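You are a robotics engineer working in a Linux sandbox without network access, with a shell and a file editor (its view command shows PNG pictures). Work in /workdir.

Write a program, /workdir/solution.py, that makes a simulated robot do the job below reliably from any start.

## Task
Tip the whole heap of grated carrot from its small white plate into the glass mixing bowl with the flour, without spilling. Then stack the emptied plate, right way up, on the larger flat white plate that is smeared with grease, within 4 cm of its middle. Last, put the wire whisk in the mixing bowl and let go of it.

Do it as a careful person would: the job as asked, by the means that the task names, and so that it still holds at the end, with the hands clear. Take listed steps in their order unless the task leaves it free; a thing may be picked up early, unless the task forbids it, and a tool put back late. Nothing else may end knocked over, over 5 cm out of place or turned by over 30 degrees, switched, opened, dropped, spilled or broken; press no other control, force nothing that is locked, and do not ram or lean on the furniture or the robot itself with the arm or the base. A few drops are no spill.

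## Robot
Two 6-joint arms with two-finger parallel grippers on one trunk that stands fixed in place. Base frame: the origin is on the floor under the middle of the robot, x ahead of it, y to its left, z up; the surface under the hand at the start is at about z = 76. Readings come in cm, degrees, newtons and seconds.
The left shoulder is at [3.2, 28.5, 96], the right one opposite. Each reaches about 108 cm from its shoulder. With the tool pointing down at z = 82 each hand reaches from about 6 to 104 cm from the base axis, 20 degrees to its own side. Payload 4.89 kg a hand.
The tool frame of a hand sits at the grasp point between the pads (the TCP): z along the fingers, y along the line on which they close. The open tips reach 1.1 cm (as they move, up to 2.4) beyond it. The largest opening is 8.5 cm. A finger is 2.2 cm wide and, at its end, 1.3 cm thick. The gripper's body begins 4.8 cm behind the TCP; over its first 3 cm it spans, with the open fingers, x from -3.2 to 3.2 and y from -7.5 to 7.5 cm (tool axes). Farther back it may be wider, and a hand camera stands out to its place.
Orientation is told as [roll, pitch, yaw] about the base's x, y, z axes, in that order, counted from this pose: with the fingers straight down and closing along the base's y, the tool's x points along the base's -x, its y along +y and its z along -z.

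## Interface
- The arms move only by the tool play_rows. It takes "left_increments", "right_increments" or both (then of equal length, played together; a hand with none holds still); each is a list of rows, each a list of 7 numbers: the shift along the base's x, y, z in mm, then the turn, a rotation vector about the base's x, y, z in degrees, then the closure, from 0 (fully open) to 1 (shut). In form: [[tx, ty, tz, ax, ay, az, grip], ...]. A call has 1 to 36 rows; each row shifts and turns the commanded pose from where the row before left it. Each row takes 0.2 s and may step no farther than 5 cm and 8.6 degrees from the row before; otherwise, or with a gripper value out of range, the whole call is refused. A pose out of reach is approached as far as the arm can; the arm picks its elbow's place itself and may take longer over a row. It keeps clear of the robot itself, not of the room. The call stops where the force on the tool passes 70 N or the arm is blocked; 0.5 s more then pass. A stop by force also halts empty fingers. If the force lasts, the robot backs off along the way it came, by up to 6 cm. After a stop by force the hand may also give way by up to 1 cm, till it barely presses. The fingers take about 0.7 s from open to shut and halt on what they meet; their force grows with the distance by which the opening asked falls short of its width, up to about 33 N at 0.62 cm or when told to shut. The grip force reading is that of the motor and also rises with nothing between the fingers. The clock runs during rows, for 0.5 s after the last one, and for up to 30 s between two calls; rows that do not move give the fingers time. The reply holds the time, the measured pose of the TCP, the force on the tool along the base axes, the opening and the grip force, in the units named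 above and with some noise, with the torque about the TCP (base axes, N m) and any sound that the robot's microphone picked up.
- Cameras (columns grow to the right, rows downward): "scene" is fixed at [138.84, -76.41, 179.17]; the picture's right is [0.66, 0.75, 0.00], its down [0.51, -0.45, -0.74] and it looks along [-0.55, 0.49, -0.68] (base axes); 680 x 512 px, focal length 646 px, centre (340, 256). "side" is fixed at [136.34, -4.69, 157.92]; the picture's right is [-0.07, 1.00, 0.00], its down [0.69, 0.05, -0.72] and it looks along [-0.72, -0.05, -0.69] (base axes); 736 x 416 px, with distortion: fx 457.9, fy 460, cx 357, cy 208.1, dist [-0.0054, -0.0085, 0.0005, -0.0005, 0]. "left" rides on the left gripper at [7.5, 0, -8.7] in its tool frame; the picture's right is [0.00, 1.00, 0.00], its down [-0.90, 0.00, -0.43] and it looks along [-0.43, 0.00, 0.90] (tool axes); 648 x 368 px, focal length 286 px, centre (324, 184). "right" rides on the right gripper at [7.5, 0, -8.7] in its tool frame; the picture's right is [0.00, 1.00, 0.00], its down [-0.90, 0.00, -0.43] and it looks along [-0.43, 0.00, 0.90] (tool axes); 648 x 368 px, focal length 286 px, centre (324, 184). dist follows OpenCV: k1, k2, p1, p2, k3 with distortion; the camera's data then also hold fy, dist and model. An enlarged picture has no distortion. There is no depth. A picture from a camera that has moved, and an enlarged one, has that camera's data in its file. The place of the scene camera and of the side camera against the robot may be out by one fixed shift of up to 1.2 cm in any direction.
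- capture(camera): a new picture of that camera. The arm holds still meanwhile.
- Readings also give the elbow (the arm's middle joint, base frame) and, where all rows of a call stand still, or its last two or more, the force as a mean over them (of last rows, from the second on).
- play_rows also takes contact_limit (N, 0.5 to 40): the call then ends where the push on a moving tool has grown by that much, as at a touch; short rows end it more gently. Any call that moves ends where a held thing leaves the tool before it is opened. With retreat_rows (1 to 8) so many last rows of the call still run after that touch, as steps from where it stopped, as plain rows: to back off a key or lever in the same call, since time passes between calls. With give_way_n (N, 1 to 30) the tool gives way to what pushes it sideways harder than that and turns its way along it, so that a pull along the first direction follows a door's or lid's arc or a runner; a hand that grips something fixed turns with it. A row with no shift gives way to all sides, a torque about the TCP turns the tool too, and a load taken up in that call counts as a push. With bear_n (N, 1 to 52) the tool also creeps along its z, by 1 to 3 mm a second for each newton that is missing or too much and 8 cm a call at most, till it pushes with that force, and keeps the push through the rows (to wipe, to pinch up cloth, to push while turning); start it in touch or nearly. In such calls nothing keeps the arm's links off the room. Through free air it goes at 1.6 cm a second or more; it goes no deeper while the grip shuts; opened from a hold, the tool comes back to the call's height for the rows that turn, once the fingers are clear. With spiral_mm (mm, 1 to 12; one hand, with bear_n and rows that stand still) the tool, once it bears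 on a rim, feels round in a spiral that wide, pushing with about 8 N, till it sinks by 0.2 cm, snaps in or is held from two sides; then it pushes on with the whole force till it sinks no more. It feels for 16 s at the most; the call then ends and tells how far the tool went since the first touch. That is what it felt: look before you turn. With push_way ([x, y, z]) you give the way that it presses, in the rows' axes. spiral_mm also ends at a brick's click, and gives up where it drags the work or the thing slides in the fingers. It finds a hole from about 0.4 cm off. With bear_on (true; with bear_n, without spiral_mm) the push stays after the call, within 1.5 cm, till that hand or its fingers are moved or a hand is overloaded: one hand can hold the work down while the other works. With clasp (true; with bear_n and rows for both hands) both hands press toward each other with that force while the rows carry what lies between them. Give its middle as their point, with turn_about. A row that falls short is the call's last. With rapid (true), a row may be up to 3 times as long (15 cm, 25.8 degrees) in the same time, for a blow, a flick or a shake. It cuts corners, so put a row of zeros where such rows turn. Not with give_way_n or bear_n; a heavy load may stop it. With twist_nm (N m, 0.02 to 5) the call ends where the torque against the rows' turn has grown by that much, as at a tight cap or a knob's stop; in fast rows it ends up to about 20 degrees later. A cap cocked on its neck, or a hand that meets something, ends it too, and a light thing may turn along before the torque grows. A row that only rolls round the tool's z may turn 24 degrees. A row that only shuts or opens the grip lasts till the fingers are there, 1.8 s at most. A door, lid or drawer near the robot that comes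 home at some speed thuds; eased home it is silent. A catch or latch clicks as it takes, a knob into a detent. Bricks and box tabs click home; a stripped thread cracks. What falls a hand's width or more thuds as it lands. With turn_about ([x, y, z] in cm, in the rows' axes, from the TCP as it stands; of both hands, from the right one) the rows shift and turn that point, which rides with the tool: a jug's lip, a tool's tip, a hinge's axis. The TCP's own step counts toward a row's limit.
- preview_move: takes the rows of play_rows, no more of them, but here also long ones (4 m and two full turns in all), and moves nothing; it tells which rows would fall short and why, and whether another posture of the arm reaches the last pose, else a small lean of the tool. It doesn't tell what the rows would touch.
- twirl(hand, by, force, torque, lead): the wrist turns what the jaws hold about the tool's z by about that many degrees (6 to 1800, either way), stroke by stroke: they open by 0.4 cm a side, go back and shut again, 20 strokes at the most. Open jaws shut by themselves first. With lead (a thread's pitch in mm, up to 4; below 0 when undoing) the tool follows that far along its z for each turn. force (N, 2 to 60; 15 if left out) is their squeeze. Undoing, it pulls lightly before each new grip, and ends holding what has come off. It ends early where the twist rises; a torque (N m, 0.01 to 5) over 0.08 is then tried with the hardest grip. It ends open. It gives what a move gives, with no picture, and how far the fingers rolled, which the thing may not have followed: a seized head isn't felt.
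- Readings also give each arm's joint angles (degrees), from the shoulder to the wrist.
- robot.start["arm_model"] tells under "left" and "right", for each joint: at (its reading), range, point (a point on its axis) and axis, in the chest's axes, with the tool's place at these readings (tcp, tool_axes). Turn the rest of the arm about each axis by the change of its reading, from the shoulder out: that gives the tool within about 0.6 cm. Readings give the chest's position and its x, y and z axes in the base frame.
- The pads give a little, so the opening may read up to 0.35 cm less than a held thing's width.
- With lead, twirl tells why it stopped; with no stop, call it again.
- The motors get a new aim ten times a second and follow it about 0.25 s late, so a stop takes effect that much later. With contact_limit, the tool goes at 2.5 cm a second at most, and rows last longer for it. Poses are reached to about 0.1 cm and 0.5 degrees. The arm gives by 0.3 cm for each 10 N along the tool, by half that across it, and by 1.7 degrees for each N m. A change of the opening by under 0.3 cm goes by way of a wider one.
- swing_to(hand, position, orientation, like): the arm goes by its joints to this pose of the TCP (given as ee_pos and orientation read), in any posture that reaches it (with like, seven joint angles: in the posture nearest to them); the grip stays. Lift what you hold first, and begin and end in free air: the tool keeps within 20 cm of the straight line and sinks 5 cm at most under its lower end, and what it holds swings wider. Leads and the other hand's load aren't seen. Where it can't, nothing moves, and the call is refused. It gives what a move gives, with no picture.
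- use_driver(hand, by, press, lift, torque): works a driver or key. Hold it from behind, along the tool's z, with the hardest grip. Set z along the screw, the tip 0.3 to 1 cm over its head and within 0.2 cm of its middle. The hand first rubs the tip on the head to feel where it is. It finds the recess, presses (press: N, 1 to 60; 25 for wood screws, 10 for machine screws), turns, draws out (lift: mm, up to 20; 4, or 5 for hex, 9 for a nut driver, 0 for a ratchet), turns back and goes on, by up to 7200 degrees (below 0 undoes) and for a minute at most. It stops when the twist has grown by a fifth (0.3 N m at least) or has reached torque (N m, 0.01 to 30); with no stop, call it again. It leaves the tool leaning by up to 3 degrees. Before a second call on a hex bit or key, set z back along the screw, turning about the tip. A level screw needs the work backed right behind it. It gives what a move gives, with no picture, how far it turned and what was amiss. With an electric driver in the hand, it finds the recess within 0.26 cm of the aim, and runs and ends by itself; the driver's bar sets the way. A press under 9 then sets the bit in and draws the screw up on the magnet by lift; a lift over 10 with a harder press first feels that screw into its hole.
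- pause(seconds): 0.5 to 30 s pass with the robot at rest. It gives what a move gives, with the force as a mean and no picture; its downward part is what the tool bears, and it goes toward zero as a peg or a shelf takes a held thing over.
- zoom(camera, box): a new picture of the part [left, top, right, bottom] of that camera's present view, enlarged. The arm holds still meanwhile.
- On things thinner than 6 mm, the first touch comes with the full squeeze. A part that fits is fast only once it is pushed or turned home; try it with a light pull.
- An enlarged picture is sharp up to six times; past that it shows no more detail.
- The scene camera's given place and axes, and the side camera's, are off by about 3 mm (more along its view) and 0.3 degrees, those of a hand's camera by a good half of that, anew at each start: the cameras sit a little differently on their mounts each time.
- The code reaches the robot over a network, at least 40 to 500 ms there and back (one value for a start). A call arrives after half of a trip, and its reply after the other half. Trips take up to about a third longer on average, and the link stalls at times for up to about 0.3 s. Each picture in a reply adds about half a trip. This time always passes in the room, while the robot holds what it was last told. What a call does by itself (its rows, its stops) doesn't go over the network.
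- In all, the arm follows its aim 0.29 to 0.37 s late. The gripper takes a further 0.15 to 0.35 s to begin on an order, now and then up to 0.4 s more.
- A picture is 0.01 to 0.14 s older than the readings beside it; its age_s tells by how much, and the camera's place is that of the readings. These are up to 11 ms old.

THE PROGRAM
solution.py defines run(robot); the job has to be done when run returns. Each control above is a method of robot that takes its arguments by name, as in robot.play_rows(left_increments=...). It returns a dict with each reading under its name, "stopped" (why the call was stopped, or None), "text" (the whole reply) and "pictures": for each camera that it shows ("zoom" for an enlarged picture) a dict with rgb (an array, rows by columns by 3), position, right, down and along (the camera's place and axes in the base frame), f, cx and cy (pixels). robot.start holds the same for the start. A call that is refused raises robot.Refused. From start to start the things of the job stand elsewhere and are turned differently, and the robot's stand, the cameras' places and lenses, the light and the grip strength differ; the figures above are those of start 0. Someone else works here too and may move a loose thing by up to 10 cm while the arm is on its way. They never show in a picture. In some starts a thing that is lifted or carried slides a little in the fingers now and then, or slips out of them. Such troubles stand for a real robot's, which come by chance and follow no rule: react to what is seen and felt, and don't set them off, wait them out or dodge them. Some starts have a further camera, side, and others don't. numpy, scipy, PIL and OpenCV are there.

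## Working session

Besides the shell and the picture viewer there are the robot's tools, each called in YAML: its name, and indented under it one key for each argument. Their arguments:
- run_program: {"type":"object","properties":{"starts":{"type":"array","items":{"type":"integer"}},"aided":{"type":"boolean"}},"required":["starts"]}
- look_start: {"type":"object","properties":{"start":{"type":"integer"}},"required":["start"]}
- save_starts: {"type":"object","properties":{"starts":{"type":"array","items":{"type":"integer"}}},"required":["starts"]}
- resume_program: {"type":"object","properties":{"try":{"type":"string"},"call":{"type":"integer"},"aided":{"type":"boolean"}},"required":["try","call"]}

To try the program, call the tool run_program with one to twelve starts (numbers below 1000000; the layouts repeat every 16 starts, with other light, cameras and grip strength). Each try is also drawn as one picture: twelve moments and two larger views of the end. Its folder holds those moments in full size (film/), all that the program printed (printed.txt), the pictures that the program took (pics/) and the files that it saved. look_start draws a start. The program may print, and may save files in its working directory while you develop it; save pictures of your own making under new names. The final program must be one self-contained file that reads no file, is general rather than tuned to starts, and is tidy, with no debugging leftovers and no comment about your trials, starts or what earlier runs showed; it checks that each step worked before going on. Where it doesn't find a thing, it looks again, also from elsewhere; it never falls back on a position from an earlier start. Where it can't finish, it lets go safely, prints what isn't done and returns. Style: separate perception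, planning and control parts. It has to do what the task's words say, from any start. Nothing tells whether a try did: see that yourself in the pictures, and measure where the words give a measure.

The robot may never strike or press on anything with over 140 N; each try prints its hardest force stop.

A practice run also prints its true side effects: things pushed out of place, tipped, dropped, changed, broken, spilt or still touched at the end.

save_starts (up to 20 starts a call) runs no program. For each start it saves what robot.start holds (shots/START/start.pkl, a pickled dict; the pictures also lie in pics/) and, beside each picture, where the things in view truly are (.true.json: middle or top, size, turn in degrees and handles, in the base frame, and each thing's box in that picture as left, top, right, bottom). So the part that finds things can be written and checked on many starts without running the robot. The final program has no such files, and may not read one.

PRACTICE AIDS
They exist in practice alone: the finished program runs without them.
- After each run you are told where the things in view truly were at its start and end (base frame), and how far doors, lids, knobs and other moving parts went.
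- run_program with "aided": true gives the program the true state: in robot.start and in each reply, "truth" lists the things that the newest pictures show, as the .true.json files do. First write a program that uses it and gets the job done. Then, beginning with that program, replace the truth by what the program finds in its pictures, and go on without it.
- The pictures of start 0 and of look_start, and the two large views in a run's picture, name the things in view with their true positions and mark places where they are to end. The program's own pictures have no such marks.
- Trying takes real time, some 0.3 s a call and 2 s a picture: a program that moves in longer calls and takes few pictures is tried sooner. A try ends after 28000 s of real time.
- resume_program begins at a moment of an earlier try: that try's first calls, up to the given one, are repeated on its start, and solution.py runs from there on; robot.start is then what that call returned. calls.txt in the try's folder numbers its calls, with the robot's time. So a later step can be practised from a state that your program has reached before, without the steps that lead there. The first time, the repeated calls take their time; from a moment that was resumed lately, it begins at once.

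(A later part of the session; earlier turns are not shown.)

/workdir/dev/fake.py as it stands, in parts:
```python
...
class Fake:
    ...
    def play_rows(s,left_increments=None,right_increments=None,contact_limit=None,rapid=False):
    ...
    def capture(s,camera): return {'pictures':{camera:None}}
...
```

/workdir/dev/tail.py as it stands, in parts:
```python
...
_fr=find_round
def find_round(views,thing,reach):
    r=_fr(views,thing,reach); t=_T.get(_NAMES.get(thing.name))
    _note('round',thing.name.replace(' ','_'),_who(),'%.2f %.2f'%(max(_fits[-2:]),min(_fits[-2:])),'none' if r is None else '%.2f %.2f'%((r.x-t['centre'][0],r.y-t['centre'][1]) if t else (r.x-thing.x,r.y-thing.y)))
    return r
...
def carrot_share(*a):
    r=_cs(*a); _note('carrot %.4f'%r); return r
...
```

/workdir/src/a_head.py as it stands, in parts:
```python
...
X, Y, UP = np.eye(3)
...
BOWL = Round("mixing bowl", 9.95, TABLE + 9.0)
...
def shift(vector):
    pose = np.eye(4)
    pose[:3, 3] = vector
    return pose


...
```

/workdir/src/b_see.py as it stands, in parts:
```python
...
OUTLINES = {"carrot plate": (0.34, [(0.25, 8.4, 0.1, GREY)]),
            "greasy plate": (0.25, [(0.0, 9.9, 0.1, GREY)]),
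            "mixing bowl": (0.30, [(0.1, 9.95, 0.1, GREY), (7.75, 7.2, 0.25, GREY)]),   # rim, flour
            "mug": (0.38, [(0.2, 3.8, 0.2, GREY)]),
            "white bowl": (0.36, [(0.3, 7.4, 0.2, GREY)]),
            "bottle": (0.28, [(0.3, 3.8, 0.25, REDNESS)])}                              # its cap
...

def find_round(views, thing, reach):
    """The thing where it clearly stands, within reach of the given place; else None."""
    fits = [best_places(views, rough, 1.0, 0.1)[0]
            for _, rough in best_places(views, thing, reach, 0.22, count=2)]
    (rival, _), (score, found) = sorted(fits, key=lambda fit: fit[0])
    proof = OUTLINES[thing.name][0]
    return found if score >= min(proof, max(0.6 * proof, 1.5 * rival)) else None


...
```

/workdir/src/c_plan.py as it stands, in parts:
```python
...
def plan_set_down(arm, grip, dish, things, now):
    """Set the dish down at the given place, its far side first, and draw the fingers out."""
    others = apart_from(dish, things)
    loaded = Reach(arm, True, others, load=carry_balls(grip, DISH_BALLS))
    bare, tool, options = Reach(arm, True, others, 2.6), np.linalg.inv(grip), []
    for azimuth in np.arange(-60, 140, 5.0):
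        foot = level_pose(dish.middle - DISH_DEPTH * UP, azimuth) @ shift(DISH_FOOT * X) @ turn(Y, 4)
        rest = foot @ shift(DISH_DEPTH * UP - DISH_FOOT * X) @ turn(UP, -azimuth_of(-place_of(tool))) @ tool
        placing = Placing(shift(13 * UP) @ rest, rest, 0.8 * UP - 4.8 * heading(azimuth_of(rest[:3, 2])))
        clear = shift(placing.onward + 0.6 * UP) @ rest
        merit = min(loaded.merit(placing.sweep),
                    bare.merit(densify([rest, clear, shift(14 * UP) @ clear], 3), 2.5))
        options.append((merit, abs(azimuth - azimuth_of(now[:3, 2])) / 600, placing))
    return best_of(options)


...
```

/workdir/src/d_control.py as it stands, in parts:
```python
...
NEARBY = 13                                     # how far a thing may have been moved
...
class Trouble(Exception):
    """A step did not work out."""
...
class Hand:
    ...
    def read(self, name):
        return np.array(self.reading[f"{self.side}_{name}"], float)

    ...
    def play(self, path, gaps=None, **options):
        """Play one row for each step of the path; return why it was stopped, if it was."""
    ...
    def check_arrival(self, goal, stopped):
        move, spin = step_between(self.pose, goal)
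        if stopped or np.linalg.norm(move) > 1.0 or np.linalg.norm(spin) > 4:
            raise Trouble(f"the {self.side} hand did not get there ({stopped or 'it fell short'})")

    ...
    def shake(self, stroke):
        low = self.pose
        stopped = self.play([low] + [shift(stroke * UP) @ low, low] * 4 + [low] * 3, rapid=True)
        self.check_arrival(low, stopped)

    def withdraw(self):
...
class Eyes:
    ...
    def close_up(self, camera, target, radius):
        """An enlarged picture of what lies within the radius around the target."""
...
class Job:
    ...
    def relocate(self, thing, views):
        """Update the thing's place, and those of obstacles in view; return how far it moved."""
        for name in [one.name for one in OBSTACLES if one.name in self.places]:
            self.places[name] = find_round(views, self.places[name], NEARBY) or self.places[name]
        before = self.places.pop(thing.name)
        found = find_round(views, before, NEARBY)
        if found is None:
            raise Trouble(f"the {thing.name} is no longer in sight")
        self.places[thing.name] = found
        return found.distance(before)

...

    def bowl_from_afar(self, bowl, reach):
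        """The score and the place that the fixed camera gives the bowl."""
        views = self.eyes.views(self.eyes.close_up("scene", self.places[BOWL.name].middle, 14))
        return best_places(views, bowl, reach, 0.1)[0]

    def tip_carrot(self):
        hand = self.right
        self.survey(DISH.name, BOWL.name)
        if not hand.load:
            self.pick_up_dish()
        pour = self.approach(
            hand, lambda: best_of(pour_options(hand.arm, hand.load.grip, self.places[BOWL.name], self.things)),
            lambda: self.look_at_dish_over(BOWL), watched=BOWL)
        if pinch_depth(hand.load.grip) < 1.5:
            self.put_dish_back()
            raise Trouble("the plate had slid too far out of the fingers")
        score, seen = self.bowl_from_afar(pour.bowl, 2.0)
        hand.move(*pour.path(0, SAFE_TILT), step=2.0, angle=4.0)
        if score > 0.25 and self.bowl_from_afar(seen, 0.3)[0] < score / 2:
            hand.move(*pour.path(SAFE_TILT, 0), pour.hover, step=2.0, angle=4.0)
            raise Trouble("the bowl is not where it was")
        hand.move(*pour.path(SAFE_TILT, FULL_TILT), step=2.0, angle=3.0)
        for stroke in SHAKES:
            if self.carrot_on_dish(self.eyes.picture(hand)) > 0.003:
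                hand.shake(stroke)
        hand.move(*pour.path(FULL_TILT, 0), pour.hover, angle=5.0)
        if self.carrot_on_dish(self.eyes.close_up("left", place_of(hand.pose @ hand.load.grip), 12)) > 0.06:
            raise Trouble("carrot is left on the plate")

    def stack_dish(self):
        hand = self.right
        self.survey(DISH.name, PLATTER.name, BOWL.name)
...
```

resume_program:
  try: "016_start6"
  call: 79
  aided: true

```text
start 6: the program ran to its end; ended at 211 s after 18 calls; force stops 0; side effects: none; picture: runs/018_start6/film.png
truly, at the start (base frame, cm): plate middle [95.9, -16.8, 77.6], turned -90.0 degrees; glass mixing bowl middle [98.3, 2.5, 80.5], turned -90.0 degrees; used side plate middle [58.4, -12.9, 77.0], turned -171.0 degrees; whisk middle [84.4, 21.2, 77.9], turned -11.0 degrees
truly, at the end (base frame, cm): plate middle [59.0, -13.4, 78.1], turned -97.0 degrees; glass mixing bowl middle [98.3, 2.5, 80.5], turned -90.0 degrees; used side plate middle [58.4, -12.9, 77.0], turned -171.0 degrees; whisk middle [84.4, 21.2, 77.9], turned -11.0 degrees; mug middle [83.8, -4.0, 80.4], turned 134.0 degrees; egg middle [85.4, 7.1, 78.3], turned -87.0 degrees; cereal bowl middle [79.5, -33.5, 79.4], turned -90.0 degrees; measuring spoon middle [84.6, 14.7, 77.1], turned 131.0 degrees; striped place mat middle [84.5, 21.3, 76.1], turned -90.0 degrees
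dip 34.29142855384053
start None [49.63, -13.69, 85.83] F [0.0, 0.5, -1.9] w 0.4 dish ([58.9, -13.3, 83.0], 5) platter ([58.4, -12.9, 77.0], 0)
touch stopped in row 24 (right hand): the force on the tool changed by as much as was asked; the commanded pose now lies on the row's line, as far along as the tool got [49.58, -13.77, 80.43] F [0.5, 0.4, -1.5] w 0.33 dish ([59.0, -13.4, 78.2], 1) platter ([58.4, -12.9, 77.0], 0)
still None [49.57, -13.74, 80.47] F [-0.2, 0.4, -1.1] w 0.33 dish ([59.0, -13.3, 78.2], 1) platter ([58.4, -12.9, 77.0], 0)
letgo None [49.52, -13.74, 80.97] F [-0.2, 0.2, 0.2] w 2.59 dish ([59.0, -13.4, 78.1], 0) platter ([58.4, -12.9, 77.0], 0)
still None [49.52, -13.75, 80.97] F [0.3, 0.6, -0.2] w 2.59 dish ([59.0, -13.4, 78.1], 0) platter ([58.4, -12.9, 77.0], 0)
out None [48.4, -13.8, 81.21] F [0.8, 0.2, 0.9] w 2.59 dish ([59.0, -13.4, 78.1], 0) platter ([58.4, -12.9, 77.0], 0)
out None [47.23, -13.85, 81.42] F [-0.4, 0.1, 0.0] w 2.6 dish ([59.0, -13.4, 78.1], 0) platter ([58.4, -12.9, 77.0], 0)
out None [46.0, -13.96, 81.66] F [-0.3, 0.3, 1.2] w 2.6 dish ([59.0, -13.4, 78.1], 0) platter ([58.4, -12.9, 77.0], 0)
out None [44.73, -14.05, 81.86] F [-0.6, 0.5, -0.4] w 2.6 dish ([59.0, -13.4, 78.1], 0) platter ([58.4, -12.9, 77.0], 0)
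```

```bash
cd /workdir; sed -e 's/r=rows(\[0,0,-7\],28,0,contact_limit=2.5); show(.touch.,r)/r=s/' tmp/sd_test.py > solution.py; grep -n "r=s" solution.py
```

```text
15:    r=s
```

resume_program:
  try: "016_start6"
  call: 80
  aided: true

```text
start 6: the program ran to its end; ended at 211 s after 16 calls; force stops 0; side effects: none; picture: runs/019_start6/film.png
truly, at the start (base frame, cm): plate middle [95.9, -16.8, 77.6], turned -90.0 degrees; glass mixing bowl middle [98.3, 2.5, 80.5], turned -90.0 degrees; used side plate middle [58.4, -12.9, 77.0], turned -171.0 degrees; whisk middle [84.4, 21.2, 77.9], turned -11.0 degrees
truly, at the end (base frame, cm): plate middle [58.9, -13.4, 78.1], turned -97.0 degrees; glass mixing bowl middle [98.3, 2.5, 80.5], turned -90.0 degrees; used side plate middle [58.4, -12.9, 77.0], turned -171.0 degrees; whisk middle [84.4, 21.2, 77.9], turned -11.0 degrees; mug middle [83.8, -4.0, 80.4], turned 134.0 degrees; egg middle [85.4, 7.1, 78.3], turned -87.0 degrees; cereal bowl middle [79.5, -33.5, 79.4], turned -90.0 degrees; measuring spoon middle [84.6, 14.7, 77.1], turned 131.0 degrees; striped place mat middle [84.5, 21.3, 76.1], turned -90.0 degrees
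dip 33.98675784471693
start None [49.49, -13.77, 80.47] F [1.4, 0.9, 0.0] w 0.36 dish ([58.9, -13.4, 78.2], 2) platter ([58.4, -12.9, 77.0], 0)
still None [49.49, -13.77, 80.47] F [-0.2, -0.2, -0.3] w 0.36 dish ([58.9, -13.4, 78.2], 2) platter ([58.4, -12.9, 77.0], 0)
letgo None [49.48, -13.78, 80.92] F [0.1, -0.4, -0.5] w 2.57 dish ([58.9, -13.4, 78.1], 0) platter ([58.4, -12.9, 77.0], 0)
still None [49.48, -13.78, 80.93] F [-0.2, 0.0, 0.3] w 2.57 dish ([58.9, -13.4, 78.1], 0) platter ([58.4, -12.9, 77.0], 0)
out None [48.37, -13.76, 81.2] F [0.3, -0.6, 1.2] w 2.61 dish ([58.9, -13.4, 78.1], 0) platter ([58.4, -12.9, 77.0], 0)
out None [47.18, -13.77, 81.35] F [0.6, -0.2, -0.1] w 2.6 dish ([58.9, -13.4, 78.1], 0) platter ([58.4, -12.9, 77.0], 0)
out None [46.04, -13.91, 81.59] F [0.9, 0.6, 0.0] w 2.6 dish ([58.9, -13.4, 78.1], 0) platter ([58.4, -12.9, 77.0], 0)
out None [44.77, -13.95, 81.77] F [0.0, -0.2, 0.9] w 2.6 dish ([58.9, -13.4, 78.1], 0) platter ([58.4, -12.9, 77.0], 0)
```

```bash
cd /workdir; cat > solution.py <<'EOF'
def run(robot):
    c = robot.capture(camera="left"); T={t['name']:t for t in c.get('truth') or []}
    print(c['right_ee_pos'], c['right_width'], {n:T[n]['centre'] for n in ('plate','used side plate') if n in T})
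EOF
```

```text
(no output)
```

resume_program:
  try: "016_start6"
  call: 81
  aided: true

```text
start 6: the program crashed; ended at 200 s after 1 calls; force stops 0; side effects: none; picture: runs/020_start6/film.png
truly, at the start (base frame, cm): plate middle [95.9, -16.8, 77.6], turned -90.0 degrees; glass mixing bowl middle [98.3, 2.5, 80.5], turned -90.0 degrees; used side plate middle [58.4, -12.9, 77.0], turned -171.0 degrees; whisk middle [84.4, 21.2, 77.9], turned -11.0 degrees
truly, at the end (base frame, cm): plate middle [58.9, -13.4, 78.1], turned -97.0 degrees; glass mixing bowl middle [98.3, 2.5, 80.5], turned -90.0 degrees; used side plate middle [58.4, -12.9, 77.0], turned -171.0 degrees; whisk middle [84.4, 21.2, 77.9], turned -11.0 degrees; cereal bowl middle [79.5, -33.5, 79.4], turned -90.0 degrees; mug middle [83.8, -4.0, 80.4], turned 134.0 degrees; egg middle [85.4, 7.1, 78.3], turned -87.0 degrees; measuring spoon middle [84.6, 14.7, 77.1], turned 131.0 degrees; striped place mat middle [84.5, 21.3, 76.1], turned -90.0 degrees
Traceback (most recent call last):
  File "solution.py", line 3, in run
    print(c['right_ee_pos'], c['right_width'], {n:T[n]['centre'] for n in ('plate','used side plate') if n in T})
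          ~^^^^^^^^^^^^^^^^
KeyError: 'right_ee_pos'
```

resume_program:
  try: "016_start6"
  call: 82
  aided: true

```text
start 6: the program crashed; ended at 203 s after 1 calls; force stops 0; side effects: none; picture: runs/021_start6/film.png
truly, at the start (base frame, cm): plate middle [95.9, -16.8, 77.6], turned -90.0 degrees; glass mixing bowl middle [98.3, 2.5, 80.5], turned -90.0 degrees; used side plate middle [58.4, -12.9, 77.0], turned -171.0 degrees; whisk middle [84.4, 21.2, 77.9], turned -11.0 degrees
truly, at the end (base frame, cm): plate middle [57.8, -13.4, 78.1], turned -96.0 degrees; glass mixing bowl middle [98.3, 2.5, 80.5], turned -90.0 degrees; used side plate middle [57.3, -12.9, 77.0], turned -170.0 degrees; whisk middle [84.4, 21.2, 77.9], turned -11.0 degrees; mug middle [83.8, -4.0, 80.4], turned 134.0 degrees; egg middle [85.4, 7.1, 78.3], turned -87.0 degrees; cereal bowl middle [79.5, -33.5, 79.4], turned -90.0 degrees; measuring spoon middle [84.6, 14.7, 77.1], turned 131.0 degrees; striped place mat middle [84.5, 21.3, 76.1], turned -90.0 degrees
Traceback (most recent call last):
  File "solution.py", line 3, in run
    print(c['right_ee_pos'], c['right_width'], {n:T[n]['centre'] for n in ('plate','used side plate') if n in T})
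          ~^^^^^^^^^^^^^^^^
KeyError: 'right_ee_pos'
```

```bash
cd /workdir; python3 - <<'EOF'
import re
def sub(path, old, new):
    s=open(path).read(); assert s.count(old)==1,(path,old,s.count(old)); open(path,'w').write(s.replace(old,new))
sub('src/b_see.py','''def find_round(views, thing, reach):
    """The thing where it clearly stands, within reach of the given place; else None."""
''','''def find_round(views, thing, reach, in_view=True):
    """The thing where it clearly stands, within reach of the given place; else None.

    A thing that may well be out of view needs both a high score and a lead over other places.
    """
''')
sub('src/b_see.py','''    proof = OUTLINES[thing.name][0]
    return found if score >= min(proof, max(0.6 * proof, 1.5 * rival)) else None
''','''    proof, lead = OUTLINES[thing.name][0], 1.5 * rival
    needed = min(proof, max(0.6 * proof, lead)) if in_view else max(proof, lead)
    return found if score >= needed else None
''')
sub('src/d_control.py','''            self.places[name] = find_round(views, self.places[name], NEARBY) or self.places[name]
''','''            self.places[name] = find_round(views, self.places[name], NEARBY, False) or self.places[name]
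''')
sub('src/d_control.py','''        self.check_arrival(low, stopped)
''','''        self.check_arrival(low, stopped or self.play([low] * 4))
''')
sub('src/c_plan.py','0.8 * UP - 4.8 * heading','1.8 * UP - 4.6 * heading')
sub('src/d_control.py','''    def bowl_from_afar(''','''    def carrot_in_bowl(self):
        heap = self.places[BOWL.name].middle - 6 * UP
        views = self.eyes.views(*[self.eyes.close_up(camera, heap, 13) for camera in ("left", "scene")])
        return max(carrot_share(view, shift(heap), BOWL.radius) for view in views)

    def bowl_from_afar(''')
sub('src/d_control.py','''            raise Trouble("carrot is left on the plate")
''','''            raise Trouble("carrot is left on the plate")
        if self.carrot_in_bowl() < 0.02:
            raise Trouble("the carrot is not seen in the bowl")
''')
sub('dev/tail.py','''def find_round(views,thing,reach):
    r=_fr(views,thing,reach);''','''def find_round(views,thing,reach,*a):
    r=_fr(views,thing,reach,*a);''')
EOF
cat src/a_head.py src/b_see.py src/c_plan.py src/d_control.py dev/tail.py > solution.py; sed -n 1,200p dev/fake.py | cut -c1-200
```

```text
"""Kinematic stand-in for the robot, with perception replaced by a true world; for planning tests."""
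import pickle,sys,time
for f in ('a_head','b_see','c_plan','d_control'): exec(open(f'/workdir/src/{f}.py').read())
np.set_printoptions(precision=1,suppress=True,linewidth=200)
class Refused(Exception): pass
class Fake:
    Refused=Refused
    def __init__(s,start,world,whisk,events=()):
        s.start=start; s.world=world; s.whisk=whisk; s.events=list(events); s.job=None; s.calls=0; s.rows=0
        s.H={}
        for h in('left','right'):
            P=shift(start[h+'_ee_pos']); P[:3,:3]=Rotation.from_euler('xyz',start[h+'_orientation'],degrees=True).as_matrix()
            s.H[h]=dict(pose=P@TOOL_DOWN,over=False,w=8.5,held=None,K=Kinematics(start,h))
        s.worst={}; s.inbowl=False
    def reply(s,stopped=None):
        r={'stopped':stopped}
        for h,H in s.H.items():
            r[h+'_ee_pos']=place_of(H['pose']).tolist(); r[h+'_orientation']=Rotation.from_matrix((H['pose']@TOOL_DOWN)[:3,:3]).as_euler('xyz',degrees=True).tolist()
            r[h+'_width']=H['w']; r[h+'_joint angles']=np.insert(H['K'].solve(H['pose'][None],H['over'])[0][0],2,0).tolist()
        return r
    def note(s,k,v):
        if v<s.worst.get(k,(1e9,))[0]: s.worst[k]=(round(float(v),1),[f.function for f in __import__('inspect').stack(0)[3:8] if f.function not in('call','play','move')][:3])
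    def play_rows(s,left_increments=None,right_increments=None,contact_limit=None,rapid=False):
        h='left' if left_increments else 'right'; rows=np.array(left_increments or right_increments); H=s.H[h]; O=s.H['left' if h=='right' else 'right']; s.calls+=1
        k=3 if rapid else 1
        assert len(rows)<=36 and np.linalg.norm(rows[:,:3],axis=1).max()<=50*k and np.linalg.norm(rows[:,3:6],axis=1).max()<=8.6*k,rows
        other=Reach(O['K'],O['over'],(),O['w']).swept([O['pose']]); path=[]; stopped=None
        for n,r in enumerate(rows):
            s.rows+=1
            P=H['pose'].copy(); P[:3,:3]=Rotation.from_rotvec(r[3:6],degrees=True).as_matrix()@P[:3,:3]; P[:3,3]+=r[:3]/10
            H['pose']=P; path.append(P); gap=8.5*(1-r[6])
            if gap<0.05 and H['held'] is None and H['w']>0.1:
                if h=='right' and DISH.name in s.world and np.linalg.norm(place_of(P)-s.world[DISH.name].middle)<10: H['held']=('dish',np.linalg.inv(P)@level_pose(s.world.pop(DISH.name).middle,0))
                if h=='left' and s.whisk is not None and np.linalg.norm(place_of(P)-place_of(s.whisk))<4: H['held']=('whisk',np.linalg.inv(P)@s.whisk); s.whisk=None
            if H['held']:
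                w={'dish':0.35,'whisk':1.85}[H['held'][0]]
                if gap>w+0.1: s.drop(H)
                else: gap=w
            H['w']=gap
            for e in list(s.events):
                if e(s,h,H): s.events.remove(e)
            if contact_limit in(2.5,1.5) and H['held']:
                D=P@H['held'][1]
                if H['held'][0]=='dish' and D[2,3]<79.7 and r[2]<0: stopped='touch'; break
                if H['held'][0]=='whisk' and n>22: stopped='touch'; break
            if H['w']==0 and getattr(s,'slipped',0): s.slipped=0; stopped='left the tool'; break
        path=np.array(path); s.note('slack',H['K'].solve(path,H['over'])[1].min()); s.note('arms',Reach(H['K'],H['over'],(),H['w'],beside=other).clearance(path)+ARM_GAP)
        s.note('obst',Reach(H['K'],H['over'],[t for n,t in s.world.items() if n in('mug','white bowl','bottle')],H['w'],carry_balls(H['held'][1],DISH_BALLS if H['held'][0]=='dish' else WHISK_BALLS) if
        return s.reply(stopped)
    def drop(s,H):
        D=H['pose']@H['held'][1]
        if H['held'][0]=='dish': s.world[DISH.name]=DISH.at(place_of(D))
        elif BOWL.at(carry(D,15*X[None])[0]).distance(s.world[BOWL.name])<8: s.inbowl=True
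        else: s.whisk=lying_whisk(place_of(D),azimuth_of(D[:3,0]))
        H['held']=None
    def swing_to(s,hand,position,orientation,like):
        P=shift(position); P[:3,:3]=Rotation.from_euler('xyz',orientation,degrees=True).as_matrix(); s.H[hand].update(pose=P@TOOL_DOWN,over=like[5]<0); return s.reply()
    def pause(s,seconds): return s.reply()
    def capture(s,camera): return {'pictures':{camera:None}}
    def zoom(s,camera,box): assert box[2]-box[0]>20 and box[3]-box[1]>20; return {'pictures':{'zoom':None}}
F=None
Eyes.views=lambda self,*p,**k:[None]*len(p)
def find_round(views,thing,reach):
    t=F.world.get(thing.name); return thing.at(t.middle) if t and t.distance(thing)<reach*1.2 else None
def find_whisk(views,around,reach): return F.whisk if F.whisk is not None and np.linalg.norm(place_of(F.whisk)[:2]-np.array(around)[:2])<reach*1.2 else None
def fit_whisk(views,w):
    if w[2,3]>80: return (0.5*F.inbowl,w)
    return (0.5*(F.whisk is not None and np.linalg.norm(place_of(F.whisk)-place_of(w))<2),w)
def find_held_dish(views,tool,grip): return getattr(F,'grip',grip)
def carrot_share(*a): return 0.02
def best_places(views,thing,reach,cell): t=F.world[thing.name]; return [(0.4*(t.distance(thing)<=reach),t)]
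def trial(st,dx,dy,plat,events=(),tag=''):
    global F
    o=lambda M,x,y: M.at((x+dx,y+dy))
    W={t.name:t for t in [o(DISH,90.9,-21.7),o(BOWL,93.3,-2.5),PLATTER.at(plat),o(OBSTACLES[0],80,-10.3),o(OBSTACLES[1],74.7,-38.7),o(OBSTACLES[2],105.2,-13.9)]}
    F=Fake(st,W,lying_whisk([73.5+dx,17.4+dy],-11),events); t=time.time(); print('##',tag,dx,dy,plat,end=' '); Job(F).run()
    print('   off %.1f'%W[DISH.name].distance(W[PLATTER.name]) if DISH.name in W else 'held',F.inbowl,F.worst,'calls',F.calls,'%ds'%(F.rows/5),'cpu %d'%(time.time()-t))
def layout(s):
    import json,glob
    d={}
    for f in glob.glob(f'/workdir/shots/{s}/pics/*.true.json'):
        j=json.load(open(f)); j=j if isinstance(j,list) else j.get('things',j)
        for t in j: d[t['name']]=t['centre']
    b=d['glass mixing bowl']; return pickle.load(open(f'/workdir/shots/{s}/start.pkl','rb')),round(b[0]-93.3),round(b[1]+2.5),tuple(d['used side plate'][:2])
if __name__=='__main__':
    for s in map(int,sys.argv[1:]): trial(*layout(s),tag=s)
```

```bash
cd /workdir; sed -i 's/^def find_round(views,thing,reach):/def find_round(views,thing,reach,*a):/' dev/fake.py; timeout 550 python3 dev/fake.py 0 3 6 7 12 2>&1 | cut -c1-260
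```

```text
## 0 0 -5 (47.2, -23.0) The job is done.
   off 0.0 True {'slack': (17.5, ['travel', 'whisk_in_bowl', 'put_whisk']), 'arms': (6.3, ['travel', 'watch', 'approach']), 'obst': (2.2, ['feel', 'pick_up_dish', 'tip_carrot'])} calls 61 137s cpu 4
## 3 0 0 (50.5, -17.3) The job is done.
   off 0.0 True {'slack': (20.2, ['travel', 'park', 'pick_up_whisk']), 'arms': (7.5, ['travel', 'watch', 'approach']), 'obst': (2.2, ['feel', 'pick_up_dish', 'tip_carrot'])} calls 61 137s cpu 4
## 6 5 5 (58.4, -12.9) The job is done.
   off 0.0 True {'slack': (14.2, ['tip_carrot', 'persist', 'run']), 'arms': (6.2, ['travel', 'watch', 'approach']), 'obst': (2.1, ['shake', 'tip_carrot', 'persist'])} calls 61 137s cpu 4
## 7 0 5 (48.1, -9.4) The job is done.
   off 0.0 True {'slack': (12.9, ['travel', 'park', 'pick_up_whisk']), 'arms': (6.1, ['travel', 'watch', 'approach']), 'obst': (2.3, ['feel', 'pick_up_dish', 'tip_carrot'])} calls 61 136s cpu 4
## 12 5 0 (51.9, -12.3) The job is done.
   off 0.0 True {'slack': (15.3, ['travel', 'approach', 'stack_dish']), 'arms': (7.3, ['travel', 'approach', 'stack_dish']), 'obst': (2.3, ['take', 'pick_up_dish', 'tip_carrot'])} calls 62 141s cpu 4
```

run_program:
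  starts: [16,17,19,20,21,23,24,27,28,29,30,31]
  aided: false

```text
start 16: the program ran to its end; ended at 228 s after 96 calls; force stops 0; side effects: none; picture: runs/022_start16/film.png
truly, at the start (base frame, cm): plate middle [90.9, -26.7, 77.6], turned -90.0 degrees; glass mixing bowl middle [93.3, -7.5, 80.5], turned -90.0 degrees; used side plate middle [47.2, -23.0, 77.0], turned -136.0 degrees; whisk middle [79.4, 11.2, 77.9], turned -11.0 degrees
truly, at the end (base frame, cm): plate middle [47.5, -23.2, 78.1], turned -122.0 degrees; glass mixing bowl middle [93.2, -7.5, 80.5], turned -90.0 degrees; used side plate middle [47.2, -23.0, 77.0], turned -136.0 degrees; whisk middle [88.9, -5.2, 84.4], turned -30.0 degrees; cereal bowl middle [74.5, -43.5, 79.4], turned -90.0 degrees
The job is done.

start 17: the program ran to its end; ended at 237 s after 96 calls; force stops 0; side effects: none; picture: runs/022_start17/film.png
truly, at the start (base frame, cm): plate middle [90.9, -16.8, 77.6], turned -90.0 degrees; glass mixing bowl middle [93.3, 2.5, 80.5], turned -90.0 degrees; used side plate middle [47.5, -8.9, 77.0], turned 129.0 degrees; whisk middle [79.4, 21.2, 77.9], turned -11.0 degrees; cereal bowl middle [74.5, -33.5, 79.4], turned -90.0 degrees
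truly, at the end (base frame, cm): plate middle [47.7, -8.9, 78.1], turned -90.0 degrees; glass mixing bowl middle [93.2, 2.5, 80.5], turned -90.0 degrees; used side plate middle [47.5, -8.9, 77.0], turned 129.0 degrees; whisk middle [88.7, 4.4, 84.4], turned -25.0 degrees; cereal bowl middle [74.5, -33.5, 79.4], turned -90.0 degrees
The job is done.

start 19: the program ran to its end; ended at 250 s after 96 calls; force stops 0; side effects: none; picture: runs/022_start19/film.png
truly, at the start (base frame, cm): plate middle [90.9, -21.8, 77.6], turned -90.0 degrees; glass mixing bowl middle [93.3, -2.5, 80.5], turned -90.0 degrees; used side plate middle [50.5, -17.3, 77.0], turned 15.0 degrees; whisk middle [79.4, 16.2, 77.9], turned -11.0 degrees
truly, at the end (base frame, cm): plate middle [51.2, -17.5, 78.1], turned -113.0 degrees; glass mixing bowl middle [93.2, -2.6, 80.5], turned -90.0 degrees; used side plate middle [50.5, -17.3, 77.0], turned 15.0 degrees; whisk middle [88.9, -0.3, 84.5], turned -27.0 degrees; cereal bowl middle [74.5, -38.5, 79.4], turned -90.0 degrees
The job is done.

start 20: the program ran to its end; ended at 237 s after 96 calls; force stops 0; side effects: none; picture: runs/022_start20/film.png
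truly, at the start (base frame, cm): plate middle [85.9, -16.8, 77.6], turned -90.0 degrees; glass mixing bowl middle [88.3, 2.5, 80.5], turned -90.0 degrees; used side plate middle [42.0, -9.3, 77.0], turned 175.0 degrees; whisk middle [74.4, 21.2, 77.9], turned -11.0 degrees; cereal bowl middle [69.5, -33.5, 79.4], turned -90.0 degrees
truly, at the end (base frame, cm): plate middle [42.0, -9.3, 78.1], turned -109.0 degrees; glass mixing bowl middle [88.2, 2.4, 80.5], turned -90.0 degrees; used side plate middle [42.0, -9.3, 77.0], turned 175.0 degrees; whisk middle [83.7, 4.4, 84.4], turned -26.0 degrees; cereal bowl middle [69.5, -33.5, 79.4], turned -90.0 degrees
The job is done.

start 21: the program ran to its end; ended at 232 s after 96 calls; force stops 0; side effects: none; picture: runs/022_start21/film.png
truly, at the start (base frame, cm): plate middle [90.9, -21.8, 77.6], turned -90.0 degrees; glass mixing bowl middle [93.3, -2.5, 80.5], turned -90.0 degrees; used side plate middle [47.6, -6.7, 77.0], turned 23.0 degrees; whisk middle [79.4, 16.2, 77.9], turned -11.0 degrees
truly, at the end (base frame, cm): plate middle [47.6, -6.9, 78.1], turned -93.0 degrees; glass mixing bowl middle [93.3, -2.5, 80.5], turned -90.0 degrees; used side plate middle [47.6, -6.7, 77.0], turned 23.0 degrees; whisk middle [88.9, -0.3, 84.4], turned -27.0 degrees; cereal bowl middle [74.5, -38.5, 79.4], turned -90.0 degrees
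The job is done.

start 23: the program ran to its end; ended at 239 s after 99 calls; force stops 0; side effects: none; picture: runs/022_start23/film.png
truly, at the start (base frame, cm): plate middle [90.9, -16.7, 77.6], turned -90.0 degrees; glass mixing bowl middle [93.3, 2.5, 80.5], turned -90.0 degrees; used side plate middle [48.1, -9.4, 77.0], turned -165.0 degrees; whisk middle [79.4, 21.2, 77.9], turned -11.0 degrees
truly, at the end (base frame, cm): plate middle [48.2, -9.3, 78.1], turned -103.0 degrees; glass mixing bowl middle [93.2, 2.5, 80.5], turned -90.0 degrees; used side plate middle [48.1, -9.4, 77.0], turned -165.0 degrees; whisk middle [88.7, 4.4, 84.0], turned -24.0 degrees; cereal bowl middle [74.5, -33.5, 79.4], turned -90.0 degrees
The job is done.

start 24: the program ran to its end; ended at 241 s after 96 calls; force stops 0; side effects: none; picture: runs/022_start24/film.png
truly, at the start (base frame, cm): plate middle [90.9, -21.8, 77.6], turned -90.0 degrees; glass mixing bowl middle [93.3, -2.5, 80.5], turned -90.0 degrees; used side plate middle [51.3, -18.8, 77.0], turned -5.0 degrees; whisk middle [79.4, 16.2, 77.9], turned -11.0 degrees
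truly, at the end (base frame, cm): plate middle [51.0, -18.5, 78.1], turned -106.0 degrees; glass mixing bowl middle [93.3, -2.6, 80.5], turned -90.0 degrees; used side plate middle [51.3, -18.8, 77.0], turned -5.0 degrees; whisk middle [88.8, -0.4, 84.3], turned -27.0 degrees; cereal bowl middle [74.5, -38.5, 79.4], turned -90.0 degrees
The job is done.

start 27: the program ran to its end; ended at 265 s after 112 calls; force stops 0; side effects: none; picture: runs/022_start27/film.png
truly, at the start (base frame, cm): plate middle [90.9, -26.8, 77.6], turned -90.0 degrees; glass mixing bowl middle [93.3, -7.5, 80.5], turned -90.0 degrees; used side plate middle [48.4, -21.0, 77.0], turned -95.0 degrees; whisk middle [79.4, 11.2, 77.9], turned -11.0 degrees
truly, at the end (base frame, cm): plate middle [48.5, -21.1, 78.1], turned -114.0 degrees; glass mixing bowl middle [93.2, -7.5, 80.5], turned -90.0 degrees; used side plate middle [48.4, -21.0, 77.0], turned -95.0 degrees; whisk middle [89.0, -5.1, 84.3], turned -30.0 degrees; cereal bowl middle [74.5, -43.5, 79.4], turned -90.0 degrees
Trying to tip the carrot into the bowl: the right hand did not get there (it fell short).
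The job is done.

start 28: the program ran to its end; ended at 238 s after 97 calls; force stops 0; side effects: none; picture: runs/022_start28/film.png
truly, at the start (base frame, cm): plate middle [95.9, -21.7, 77.6], turned -90.0 degrees; glass mixing bowl middle [98.3, -2.5, 80.5], turned -90.0 degrees; used side plate middle [51.9, -12.3, 77.0], turned 52.0 degrees; whisk middle [84.4, 16.2, 77.9], turned -11.0 degrees; cereal bowl middle [79.5, -38.5, 79.4], turned -90.0 degrees
truly, at the end (base frame, cm): plate middle [52.0, -12.4, 78.1], turned -94.0 degrees; glass mixing bowl middle [98.2, -2.5, 80.5], turned -90.0 degrees; used side plate middle [51.9, -12.3, 77.0], turned 52.0 degrees; whisk middle [93.8, -0.4, 84.3], turned -26.0 degrees; cereal bowl middle [79.5, -38.5, 79.4], turned -90.0 degrees
The job is done.

start 29: the program ran to its end; ended at 226 s after 97 calls; force stops 0; side effects: none; picture: runs/022_start29/film.png
truly, at the start (base frame, cm): plate middle [90.9, -21.8, 77.6], turned -90.0 degrees; glass mixing bowl middle [93.3, -2.5, 80.5], turned -90.0 degrees; used side plate middle [52.3, -20.2, 77.0], turned 152.0 degrees; whisk middle [79.4, 16.2, 77.9], turned -11.0 degrees; cereal bowl middle [74.5, -38.5, 79.4], turned -90.0 degrees
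truly, at the end (base frame, cm): plate middle [52.5, -20.4, 78.1], turned -110.0 degrees; glass mixing bowl middle [93.2, -2.5, 80.5], turned -90.0 degrees; used side plate middle [52.3, -20.2, 77.0], turned 152.0 degrees; whisk middle [88.8, -0.4, 84.4], turned -28.0 degrees; cereal bowl middle [74.5, -38.5, 79.4], turned -90.0 degrees
The job is done.

start 30: the program ran to its end; ended at 222 s after 98 calls; force stops 0; side effects: none; picture: runs/022_start30/film.png
truly, at the start (base frame, cm): plate middle [90.9, -16.8, 77.6], turned -90.0 degrees; glass mixing bowl middle [93.3, 2.5, 80.5], turned -90.0 degrees; used side plate middle [50.6, -11.7, 77.0], turned -20.0 degrees; whisk middle [79.4, 21.2, 77.9], turned -11.0 degrees; cereal bowl middle [74.5, -33.5, 79.4], turned -90.0 degrees
truly, at the end (base frame, cm): plate middle [50.8, -11.7, 78.1], turned -95.0 degrees; glass mixing bowl middle [93.2, 2.4, 80.5], turned -90.0 degrees; used side plate middle [50.6, -11.7, 77.0], turned -20.0 degrees; whisk middle [88.5, 4.1, 84.4], turned -25.0 degrees; cereal bowl middle [74.5, -33.5, 79.4], turned -90.0 degrees
The job is done.

start 31: the program ran to its end; ended at 231 s after 97 calls; force stops 0; side effects: none; picture: runs/022_start31/film.png
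truly, at the start (base frame, cm): plate middle [90.9, -26.8, 77.6], turned -90.0 degrees; glass mixing bowl middle [93.3, -7.5, 80.5], turned -90.0 degrees; used side plate middle [51.3, -11.8, 77.0], turned 3.0 degrees; whisk middle [79.4, 11.2, 77.9], turned -11.0 degrees; cereal bowl middle [74.5, -43.5, 79.4], turned -90.0 degrees; mug middle [78.8, -14.0, 80.4], turned 134.0 degrees
truly, at the end (base frame, cm): plate middle [51.5, -12.0, 78.1], turned -96.0 degrees; glass mixing bowl middle [93.2, -7.6, 80.5], turned -90.0 degrees; used side plate middle [51.3, -11.8, 77.0], turned 3.0 degrees; whisk middle [88.9, -5.2, 84.4], turned -30.0 degrees; cereal bowl middle [74.5, -43.5, 79.4], turned -90.0 degrees
The job is done.
```

```bash
cd /workdir; for s in 16 17 19 20 21 23 24 27 28 29 30 31; do d=runs/022_start$s; echo "$s carrot $(grep '^carrot' $d/notes.txt | cut -d' ' -f2 | tr '\n' ' ') | afar $(grep '^afar' $d/notes.txt | cut -d' ' -f2 | tr '\n' ' ') | depth $(grep '^held' $d/notes.txt | cut -d' ' -f4 | tr '\n' ' ') | setdown $(grep 'feel set_dish' $d/notes.txt | cut -d' ' -f5) | fit $(grep '^whiskfit' $d/notes.txt | cut -d' ' -f3 | tr '\n' ' ')"; done; python3 - <<'EOF'
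import glob,collections
S=collections.defaultdict(list)
for f in glob.glob('/workdir/runs/022_*/notes.txt'):
    for l in open(f):
        p=l.split()
        if p[0]=='round': S[(p[1],p[2].split('/')[0]+'/'+p[2].split('/')[-1])].append((float(p[3]),float(p[4]),p[5]=='none'))
for k,v in sorted(S.items()):
    print(k,len(v),'min %.2f'%min(a for a,b,n in v),'max rival %.2f'%max(b for a,b,n in v),'none',sum(n for a,b,n in v))
EOF
cut -c1-100 runs/022_start27/calls.txt | sed -n 30,50p | tr '\n' ';'; grep -v '^round' runs/022_start27/notes.txt | head -16
```

```text
16 carrot 0.0265 0.0130 0.0132 0.0061 0.1293 0.1249  | afar 0.36 0.30  | depth 1.9 1.2  | setdown 1.32 | fit 0.68 0.42 
17 carrot 0.0151 0.0122 0.0072 0.0025 0.0514 0.1231  | afar 0.43 0.41  | depth 2.5 2.5  | setdown 1.48 | fit 0.66 0.44 
19 carrot 0.0304 0.0121 0.0044 0.0000 0.0040 0.1382  | afar 0.37 0.32  | depth 2.6 2.8  | setdown 2.16 | fit 0.64 0.46 
20 carrot 0.0164 0.0078 0.0081 0.0039 0.0000 0.1330  | afar 0.41 0.40  | depth 2.8 2.6  | setdown 1.86 | fit 0.66 0.48 
21 carrot 0.0237 0.0198 0.0200 0.0086 0.0291 0.0834  | afar 0.50 0.36  | depth 3.1 3.0  | setdown 2.18 | fit 0.47 0.52 
23 carrot 0.0380 0.0293 0.0239 0.0097 0.0308 0.2028  | afar 0.28 0.21  | depth 2.8 2.8  | setdown 1.80 | fit 0.66 0.50 
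24 carrot 0.0283 0.0099 0.0102 0.0023 0.0020 0.1239  | afar 0.44 0.35  | depth 2.7 2.2  | setdown 1.64 | fit 0.75 0.42 
27 carrot 0.0156 0.0039 0.0039 0.0015 0.0016 0.0016 0.0013 0.1255 0.1267  | afar 0.44 0.41 0.42 0.37  | depth 3.1 2.8 3.2  | setdown 2.23 | fit 0.60 0.42 
28 carrot 0.0107 0.0064 0.0078 0.0042 0.0009 0.1053  | afar 0.53 0.44  | depth 2.5 2.6  | setdown 1.58 | fit 0.59 0.48 
29 carrot 0.0327 0.0118 0.0120 0.0026 0.0249 0.1339  | afar 0.38 0.36  | depth 3.0 3.2  | setdown 2.50 | fit 0.55 0.36 
30 carrot 0.0221 0.0186 0.0076 0.0032 0.0137 0.0650  | afar 0.56 0.47  | depth 3.1 3.1  | setdown 2.35 | fit 0.64 0.42 
31 carrot 0.0313 0.0144 0.0139 0.0047 0.0008 0.1443  | afar 0.38 0.29  | depth 3.0 3.0  | setdown 2.18 | fit 0.65 0.52 
('bottle', 'relocate/lay_whisk') 12 min 0.34 max rival 0.24 none 0
('bottle', 'relocate/look_at_dish_over') 25 min 0.02 max rival 0.28 none 24
('bottle', 'relocate/pick_up_dish') 12 min 0.18 max rival 0.20 none 12
('bottle', 'search/tip_carrot') 12 min 0.25 max rival 0.25 none 0
('carrot_plate', 'confirm/tip_carrot') 12 min 0.29 max rival 0.12 none 0
('carrot_plate', 'relocate/pick_up_dish') 12 min 0.43 max rival 0.17 none 0
('carrot_plate', 'search/tip_carrot') 12 min 0.48 max rival 0.31 none 0
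('carrot_plate', 'stack_dish/stack_dish') 12 min 0.41 max rival 0.12 none 0
('greasy_plate', 'confirm/stack_dish') 12 min 0.38 max rival 0.16 none 0
('greasy_plate', 'relocate/look_at_dish_over') 12 min 0.32 max rival 0.15 none 0
('greasy_plate', 'search/tip_carrot') 12 min 0.41 max rival 0.18 none 0
('greasy_plate', 'stack_dish/stack_dish') 12 min 0.31 max rival 0.10 none 0
('mixing_bowl', 'confirm/put_whisk') 12 min 0.31 max rival 0.22 none 0
('mixing_bowl', 'relocate/lay_whisk') 12 min 0.45 max rival 0.19 none 0
('mixing_bowl', 'relocate/look_at_dish_over') 13 min 0.41 max rival 0.21 none 0
('mixing_bowl', 'search/tip_carrot') 12 min 0.41 max rival 0.22 none 0
('mug', 'relocate/lay_whisk') 12 min 0.45 max rival 0.22 none 0
('mug', 'relocate/look_at_dish_over') 25 min 0.19 max rival 0.27 none 14
('mug', 'relocate/pick_up_dish') 12 min 0.20 max rival 0.21 none 12
('mug', 'search/tip_carrot') 12 min 0.52 max rival 0.24 none 0
('white_bowl', 'relocate/lay_whisk') 12 min 0.18 max rival 0.20 none 12
('white_bowl', 'relocate/look_at_dish_over') 25 min 0.14 max rival 0.22 none 19
('white_bowl', 'relocate/pick_up_dish') 12 min 0.21 max rival 0.16 none 12
('white_bowl', 'search/tip_carrot') 12 min 0.39 max rival 0.16 none 0
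30 81.2 s play_rows;31 81.3 s zoom;32 85.2 s play_rows;33 85.2 s zoom;34 90.5 s play_rows;35 95.2 s play_rows;36 95.2 s capture;37 98.2 s play_rows;38 99.5 s play_rows;39 99.6 s capture;40 102.5 s play_rows;41 103.8 s play_rows;42 103.9 s capture;43 106.8 s play_rows;44 108.2 s play_rows;45 112.7 s play_rows;46 113.6 s play_rows;47 115.3 s play_rows;48 123.2 s play_rows;49 123.2 s capture;50 123.3 s zoom;whisk search/survey/tip_carrot [0.57 0.26 0.21] 
feel pick_up_dish/tip_carrot False left 0.16 w 1.43
take carrot plate 0.38
held look_at_dish_over/tip_carrot depth 3.1 change [ 0.3  0.4 -0.6]
afar 0.44
afar 0.41
carrot 0.0156
carrot 0.0039
carrot 0.0039
feel withdraw False left 0.56 w 0.38
feel withdraw False left 0.00 w 8.53
held look_at_dish_over/tip_carrot depth 2.8 change [-0.1  0.   0.2]
afar 0.42
afar 0.37
carrot 0.0015
carrot 0.0016
```

View /workdir/runs/022_start27/film.png

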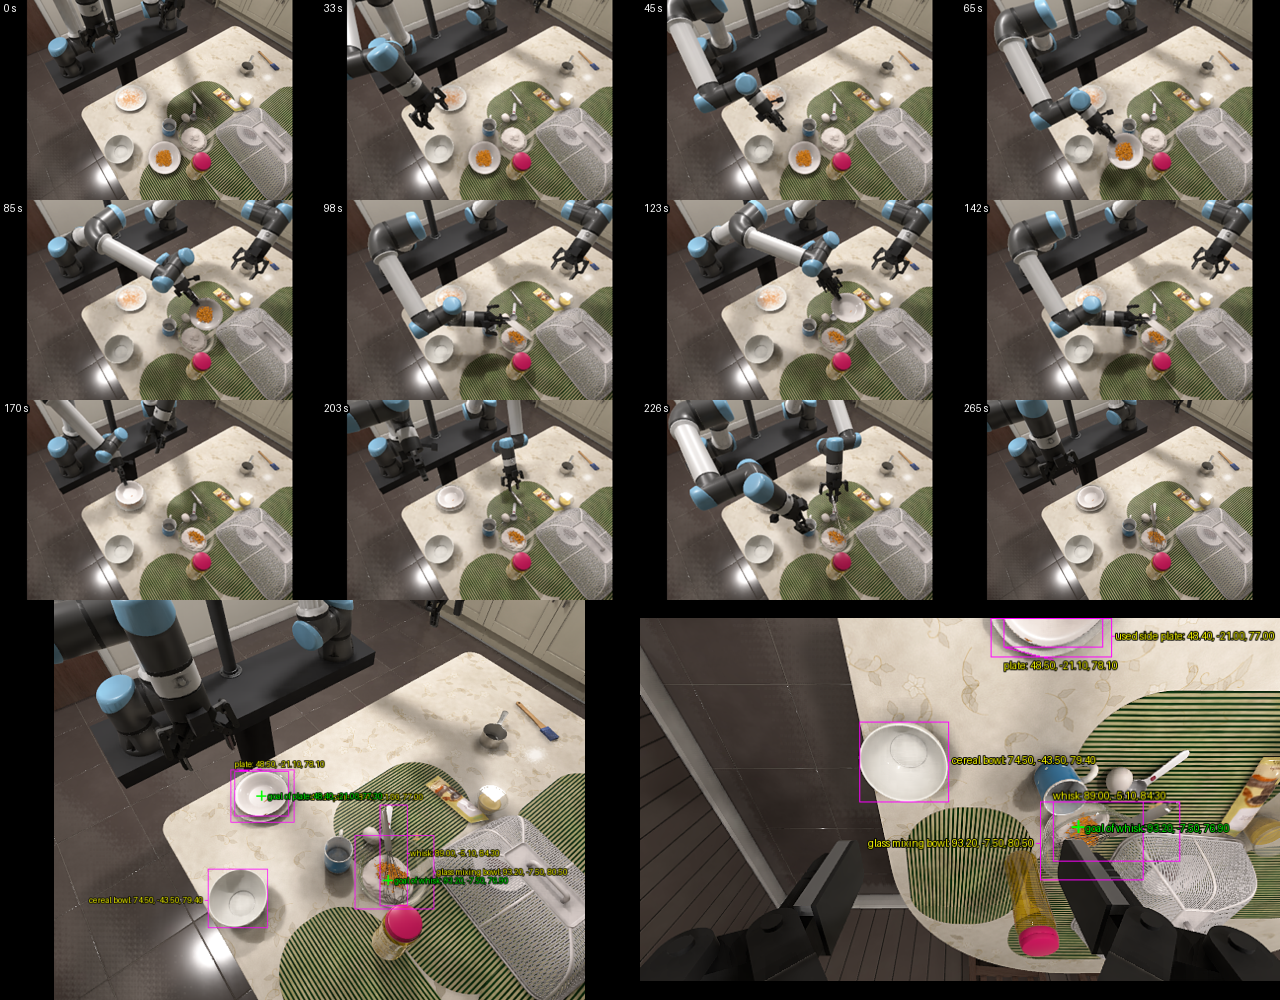

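```bash
cd /workdir; cat > solution.py <<'EOF'
def run(robot):
    def show(t,r): print(t, r['stopped'], r['time_s'], r['right_ee_pos'], r['right_orientation'], r['right_joint angles'], r['right_ft_force'])
    z=[0,0,0,0,0,0,1]
    show('now', robot.play_rows(right_increments=[z]*2))
    for k in range(3):
        r=robot.play_rows(right_increments=[[0,0,140,0,0,0,1],[0,0,-140,0,0,0,1]]*4+[z]*3, rapid=True); show('shake',r)
        if k==0: print(r['text'][:600])
        show('settle', robot.play_rows(right_increments=[z]*3))
EOF
```

```text
(no output)
```

resume_program:
  try: "022_start27"
  call: 38

```text
start 27: the program ran to its end; ended at 113 s after 7 calls; force stops 0; side effects: carrot plate tipped; carrot plate is still touched; picture: runs/023_start27/film.png
truly, at the start (base frame, cm): plate middle [90.9, -26.8, 77.6], turned -90.0 degrees; glass mixing bowl middle [93.3, -7.5, 80.5], turned -90.0 degrees; used side plate middle [48.4, -21.0, 77.0], turned -95.0 degrees; whisk middle [79.4, 11.2, 77.9], turned -11.0 degrees
truly, at the end (base frame, cm): plate middle [93.1, -7.3, 92.8], turned 161.0 degrees; glass mixing bowl middle [93.3, -7.5, 80.5], turned -90.0 degrees; used side plate middle [48.4, -21.0, 77.0], turned -95.0 degrees; whisk middle [79.4, 11.2, 77.9], turned -11.0 degrees; mug middle [78.8, -14.0, 80.4], turned 134.0 degrees; bottle cap middle [105.2, -18.9, 97.0], turned -90.0 degrees; egg middle [80.4, -2.9, 78.3], turned -86.0 degrees; oil bottle middle [105.2, -18.9, 86.8], turned -90.0 degrees; measuring spoon middle [79.6, 4.7, 77.1], turned 131.0 degrees; striped place mat middle [79.5, 11.3, 76.1], turned -90.0 degrees; tub lid middle [93.7, 33.8, 81.6], turned -90.0 degrees; baking powder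 packet middle [86.8, 27.7, 77.1], turned -89.0 degrees; margarine tub middle [93.7, 33.8, 78.8], turned -90.0 degrees; striped place mat middle [113.0, 6.6, 76.1], turned -90.0 degrees; striped place mat middle [111.2, -32.2, 76.1], turned -3.0 degrees; cereal bowl middle [74.5, -43.5, 79.4], turned -90.0 degrees
now None 99.8 [86.54, -11.26, 95.1] [-84.7, 49.2, 146.2] [-1.5, 48.0, 0.0, 69.3, 21.4, -36.4, 36.0] [-0.3, 0.0, -1.1]
shake None 102.8 [86.76, -11.24, 95.05] [-84.7, 49.2, 146.2] [-1.5, 48.3, 0.0, 68.7, 21.2, -36.4, 36.0] [-0.7, -0.2, -2.7]
time_s: 102.8
left_ee_pos: [88.2, 19.4, 110.22]
left_orientation: [0.4, -41.2, -80.3]
left_ft_force: [-0.4, 0.3, 0.3]
left_mean force: [0.09, 0.04, 0.04]
left_moment: [0.01, 0.01, -0.03]
left_width: 8.53
left_gripper_force: 0.0
left_joint angles: [-4.7, 43.7, 0.0, 45.1, 93.6, 49.1, -83.0]
left_elbow: [35.23, 43.54, 126.65]
right_ee_pos: [86.76, -11.24, 95.05]
right_orientation: [-84.7, 49.2, 146.2]
right_ft_force: [-0.7, -0.2, -2.7]
right_mean force: [0.59, 0.08, -2.6]
right_moment: [-0.05, 0.1, 0.0]
right_width: 0.41
right_gripper_force: 26.8
right_joint angles: [-1.5, 48.3, 0.0, 68.7, 21.2, 
settle None 104.1 [86.76, -11.25, 95.02] [-84.7, 49.2, 146.2] [-1.5, 48.3, 0.0, 68.7, 21.2, -36.4, 36.0] [0.2, -0.9, -2.0]
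shake None 107.0 [86.59, -11.06, 94.52] [-84.7, 49.2, 146.3] [-1.4, 48.5, 0.0, 69.3, 21.9, -36.5, 36.0] [0.6, 0.0, -1.9]
settle None 108.3 [86.59, -11.05, 94.47] [-84.7, 49.2, 146.3] [-1.4, 48.5, 0.0, 69.3, 22.0, -36.6, 36.0] [-1.0, 0.4, -1.6]
shake None 111.2 [86.59, -11.51, 95.5] [-84.7, 49.2, 146.2] [-1.8, 47.7, 0.0, 69.1, 21.0, -36.2, 35.9] [1.2, -0.4, -2.1]
settle None 112.5 [86.6, -11.5, 95.46] [-84.7, 49.2, 146.3] [-1.8, 47.8, 0.0, 69.1, 21.0, -36.2, 35.9] [0.9, -0.3, -1.9]
```

```bash
cd /workdir; python3 - <<'EOF'
import glob,cv2,numpy as np,json
tiles=[]
for s in (16,17,19,20,21,23,24,27,28,29,30,31):
    fs=sorted(glob.glob(f'runs/022_start{s}/pics/*.png'))
    z=[f for f in fs if 'zoom' in f]
    # zooms in order; pick those after the last shake
    names=[f.split('/')[-1] for f in fs]
    k=max(i for i in range(len(names)-2) if all('zoom' in n for n in names[i:i+3]) and int(names[i+2][:3])-int(names[i][:3])==2)
    tiles.append((s,fs[k],fs[-1]))
def fit(f,w,h):
    im=cv2.imread(f); return cv2.resize(im,(w,h),interpolation=cv2.INTER_AREA)
a=[cv2.putText(fit(t[1],300,300),str(t[0]),(5,20),0,0.7,(0,0,255),2) for t in tiles]
cv2.imwrite('tmp/left.png',np.vstack([np.hstack(a[i:i+4]) for i in (0,4,8)]))
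a=[cv2.putText(fit(t[2],380,380),str(t[0]),(5,20),0,0.7,(0,0,255),2) for t in tiles]
cv2.imwrite('tmp/end.png',np.vstack([np.hstack(a[i:i+4]) for i in (0,4,8)]))
EOF
```

```text
Traceback (most recent call last):
  File "<stdin>", line 8, in <module>
ValueError: max() iterable argument is empty
```

View /workdir/tmp/left.png

```text
The path /workdir/tmp/left.png does not exist. Please provide a valid path.
```

View /workdir/tmp/end.png

```text
The path /workdir/tmp/end.png does not exist. Please provide a valid path.
```

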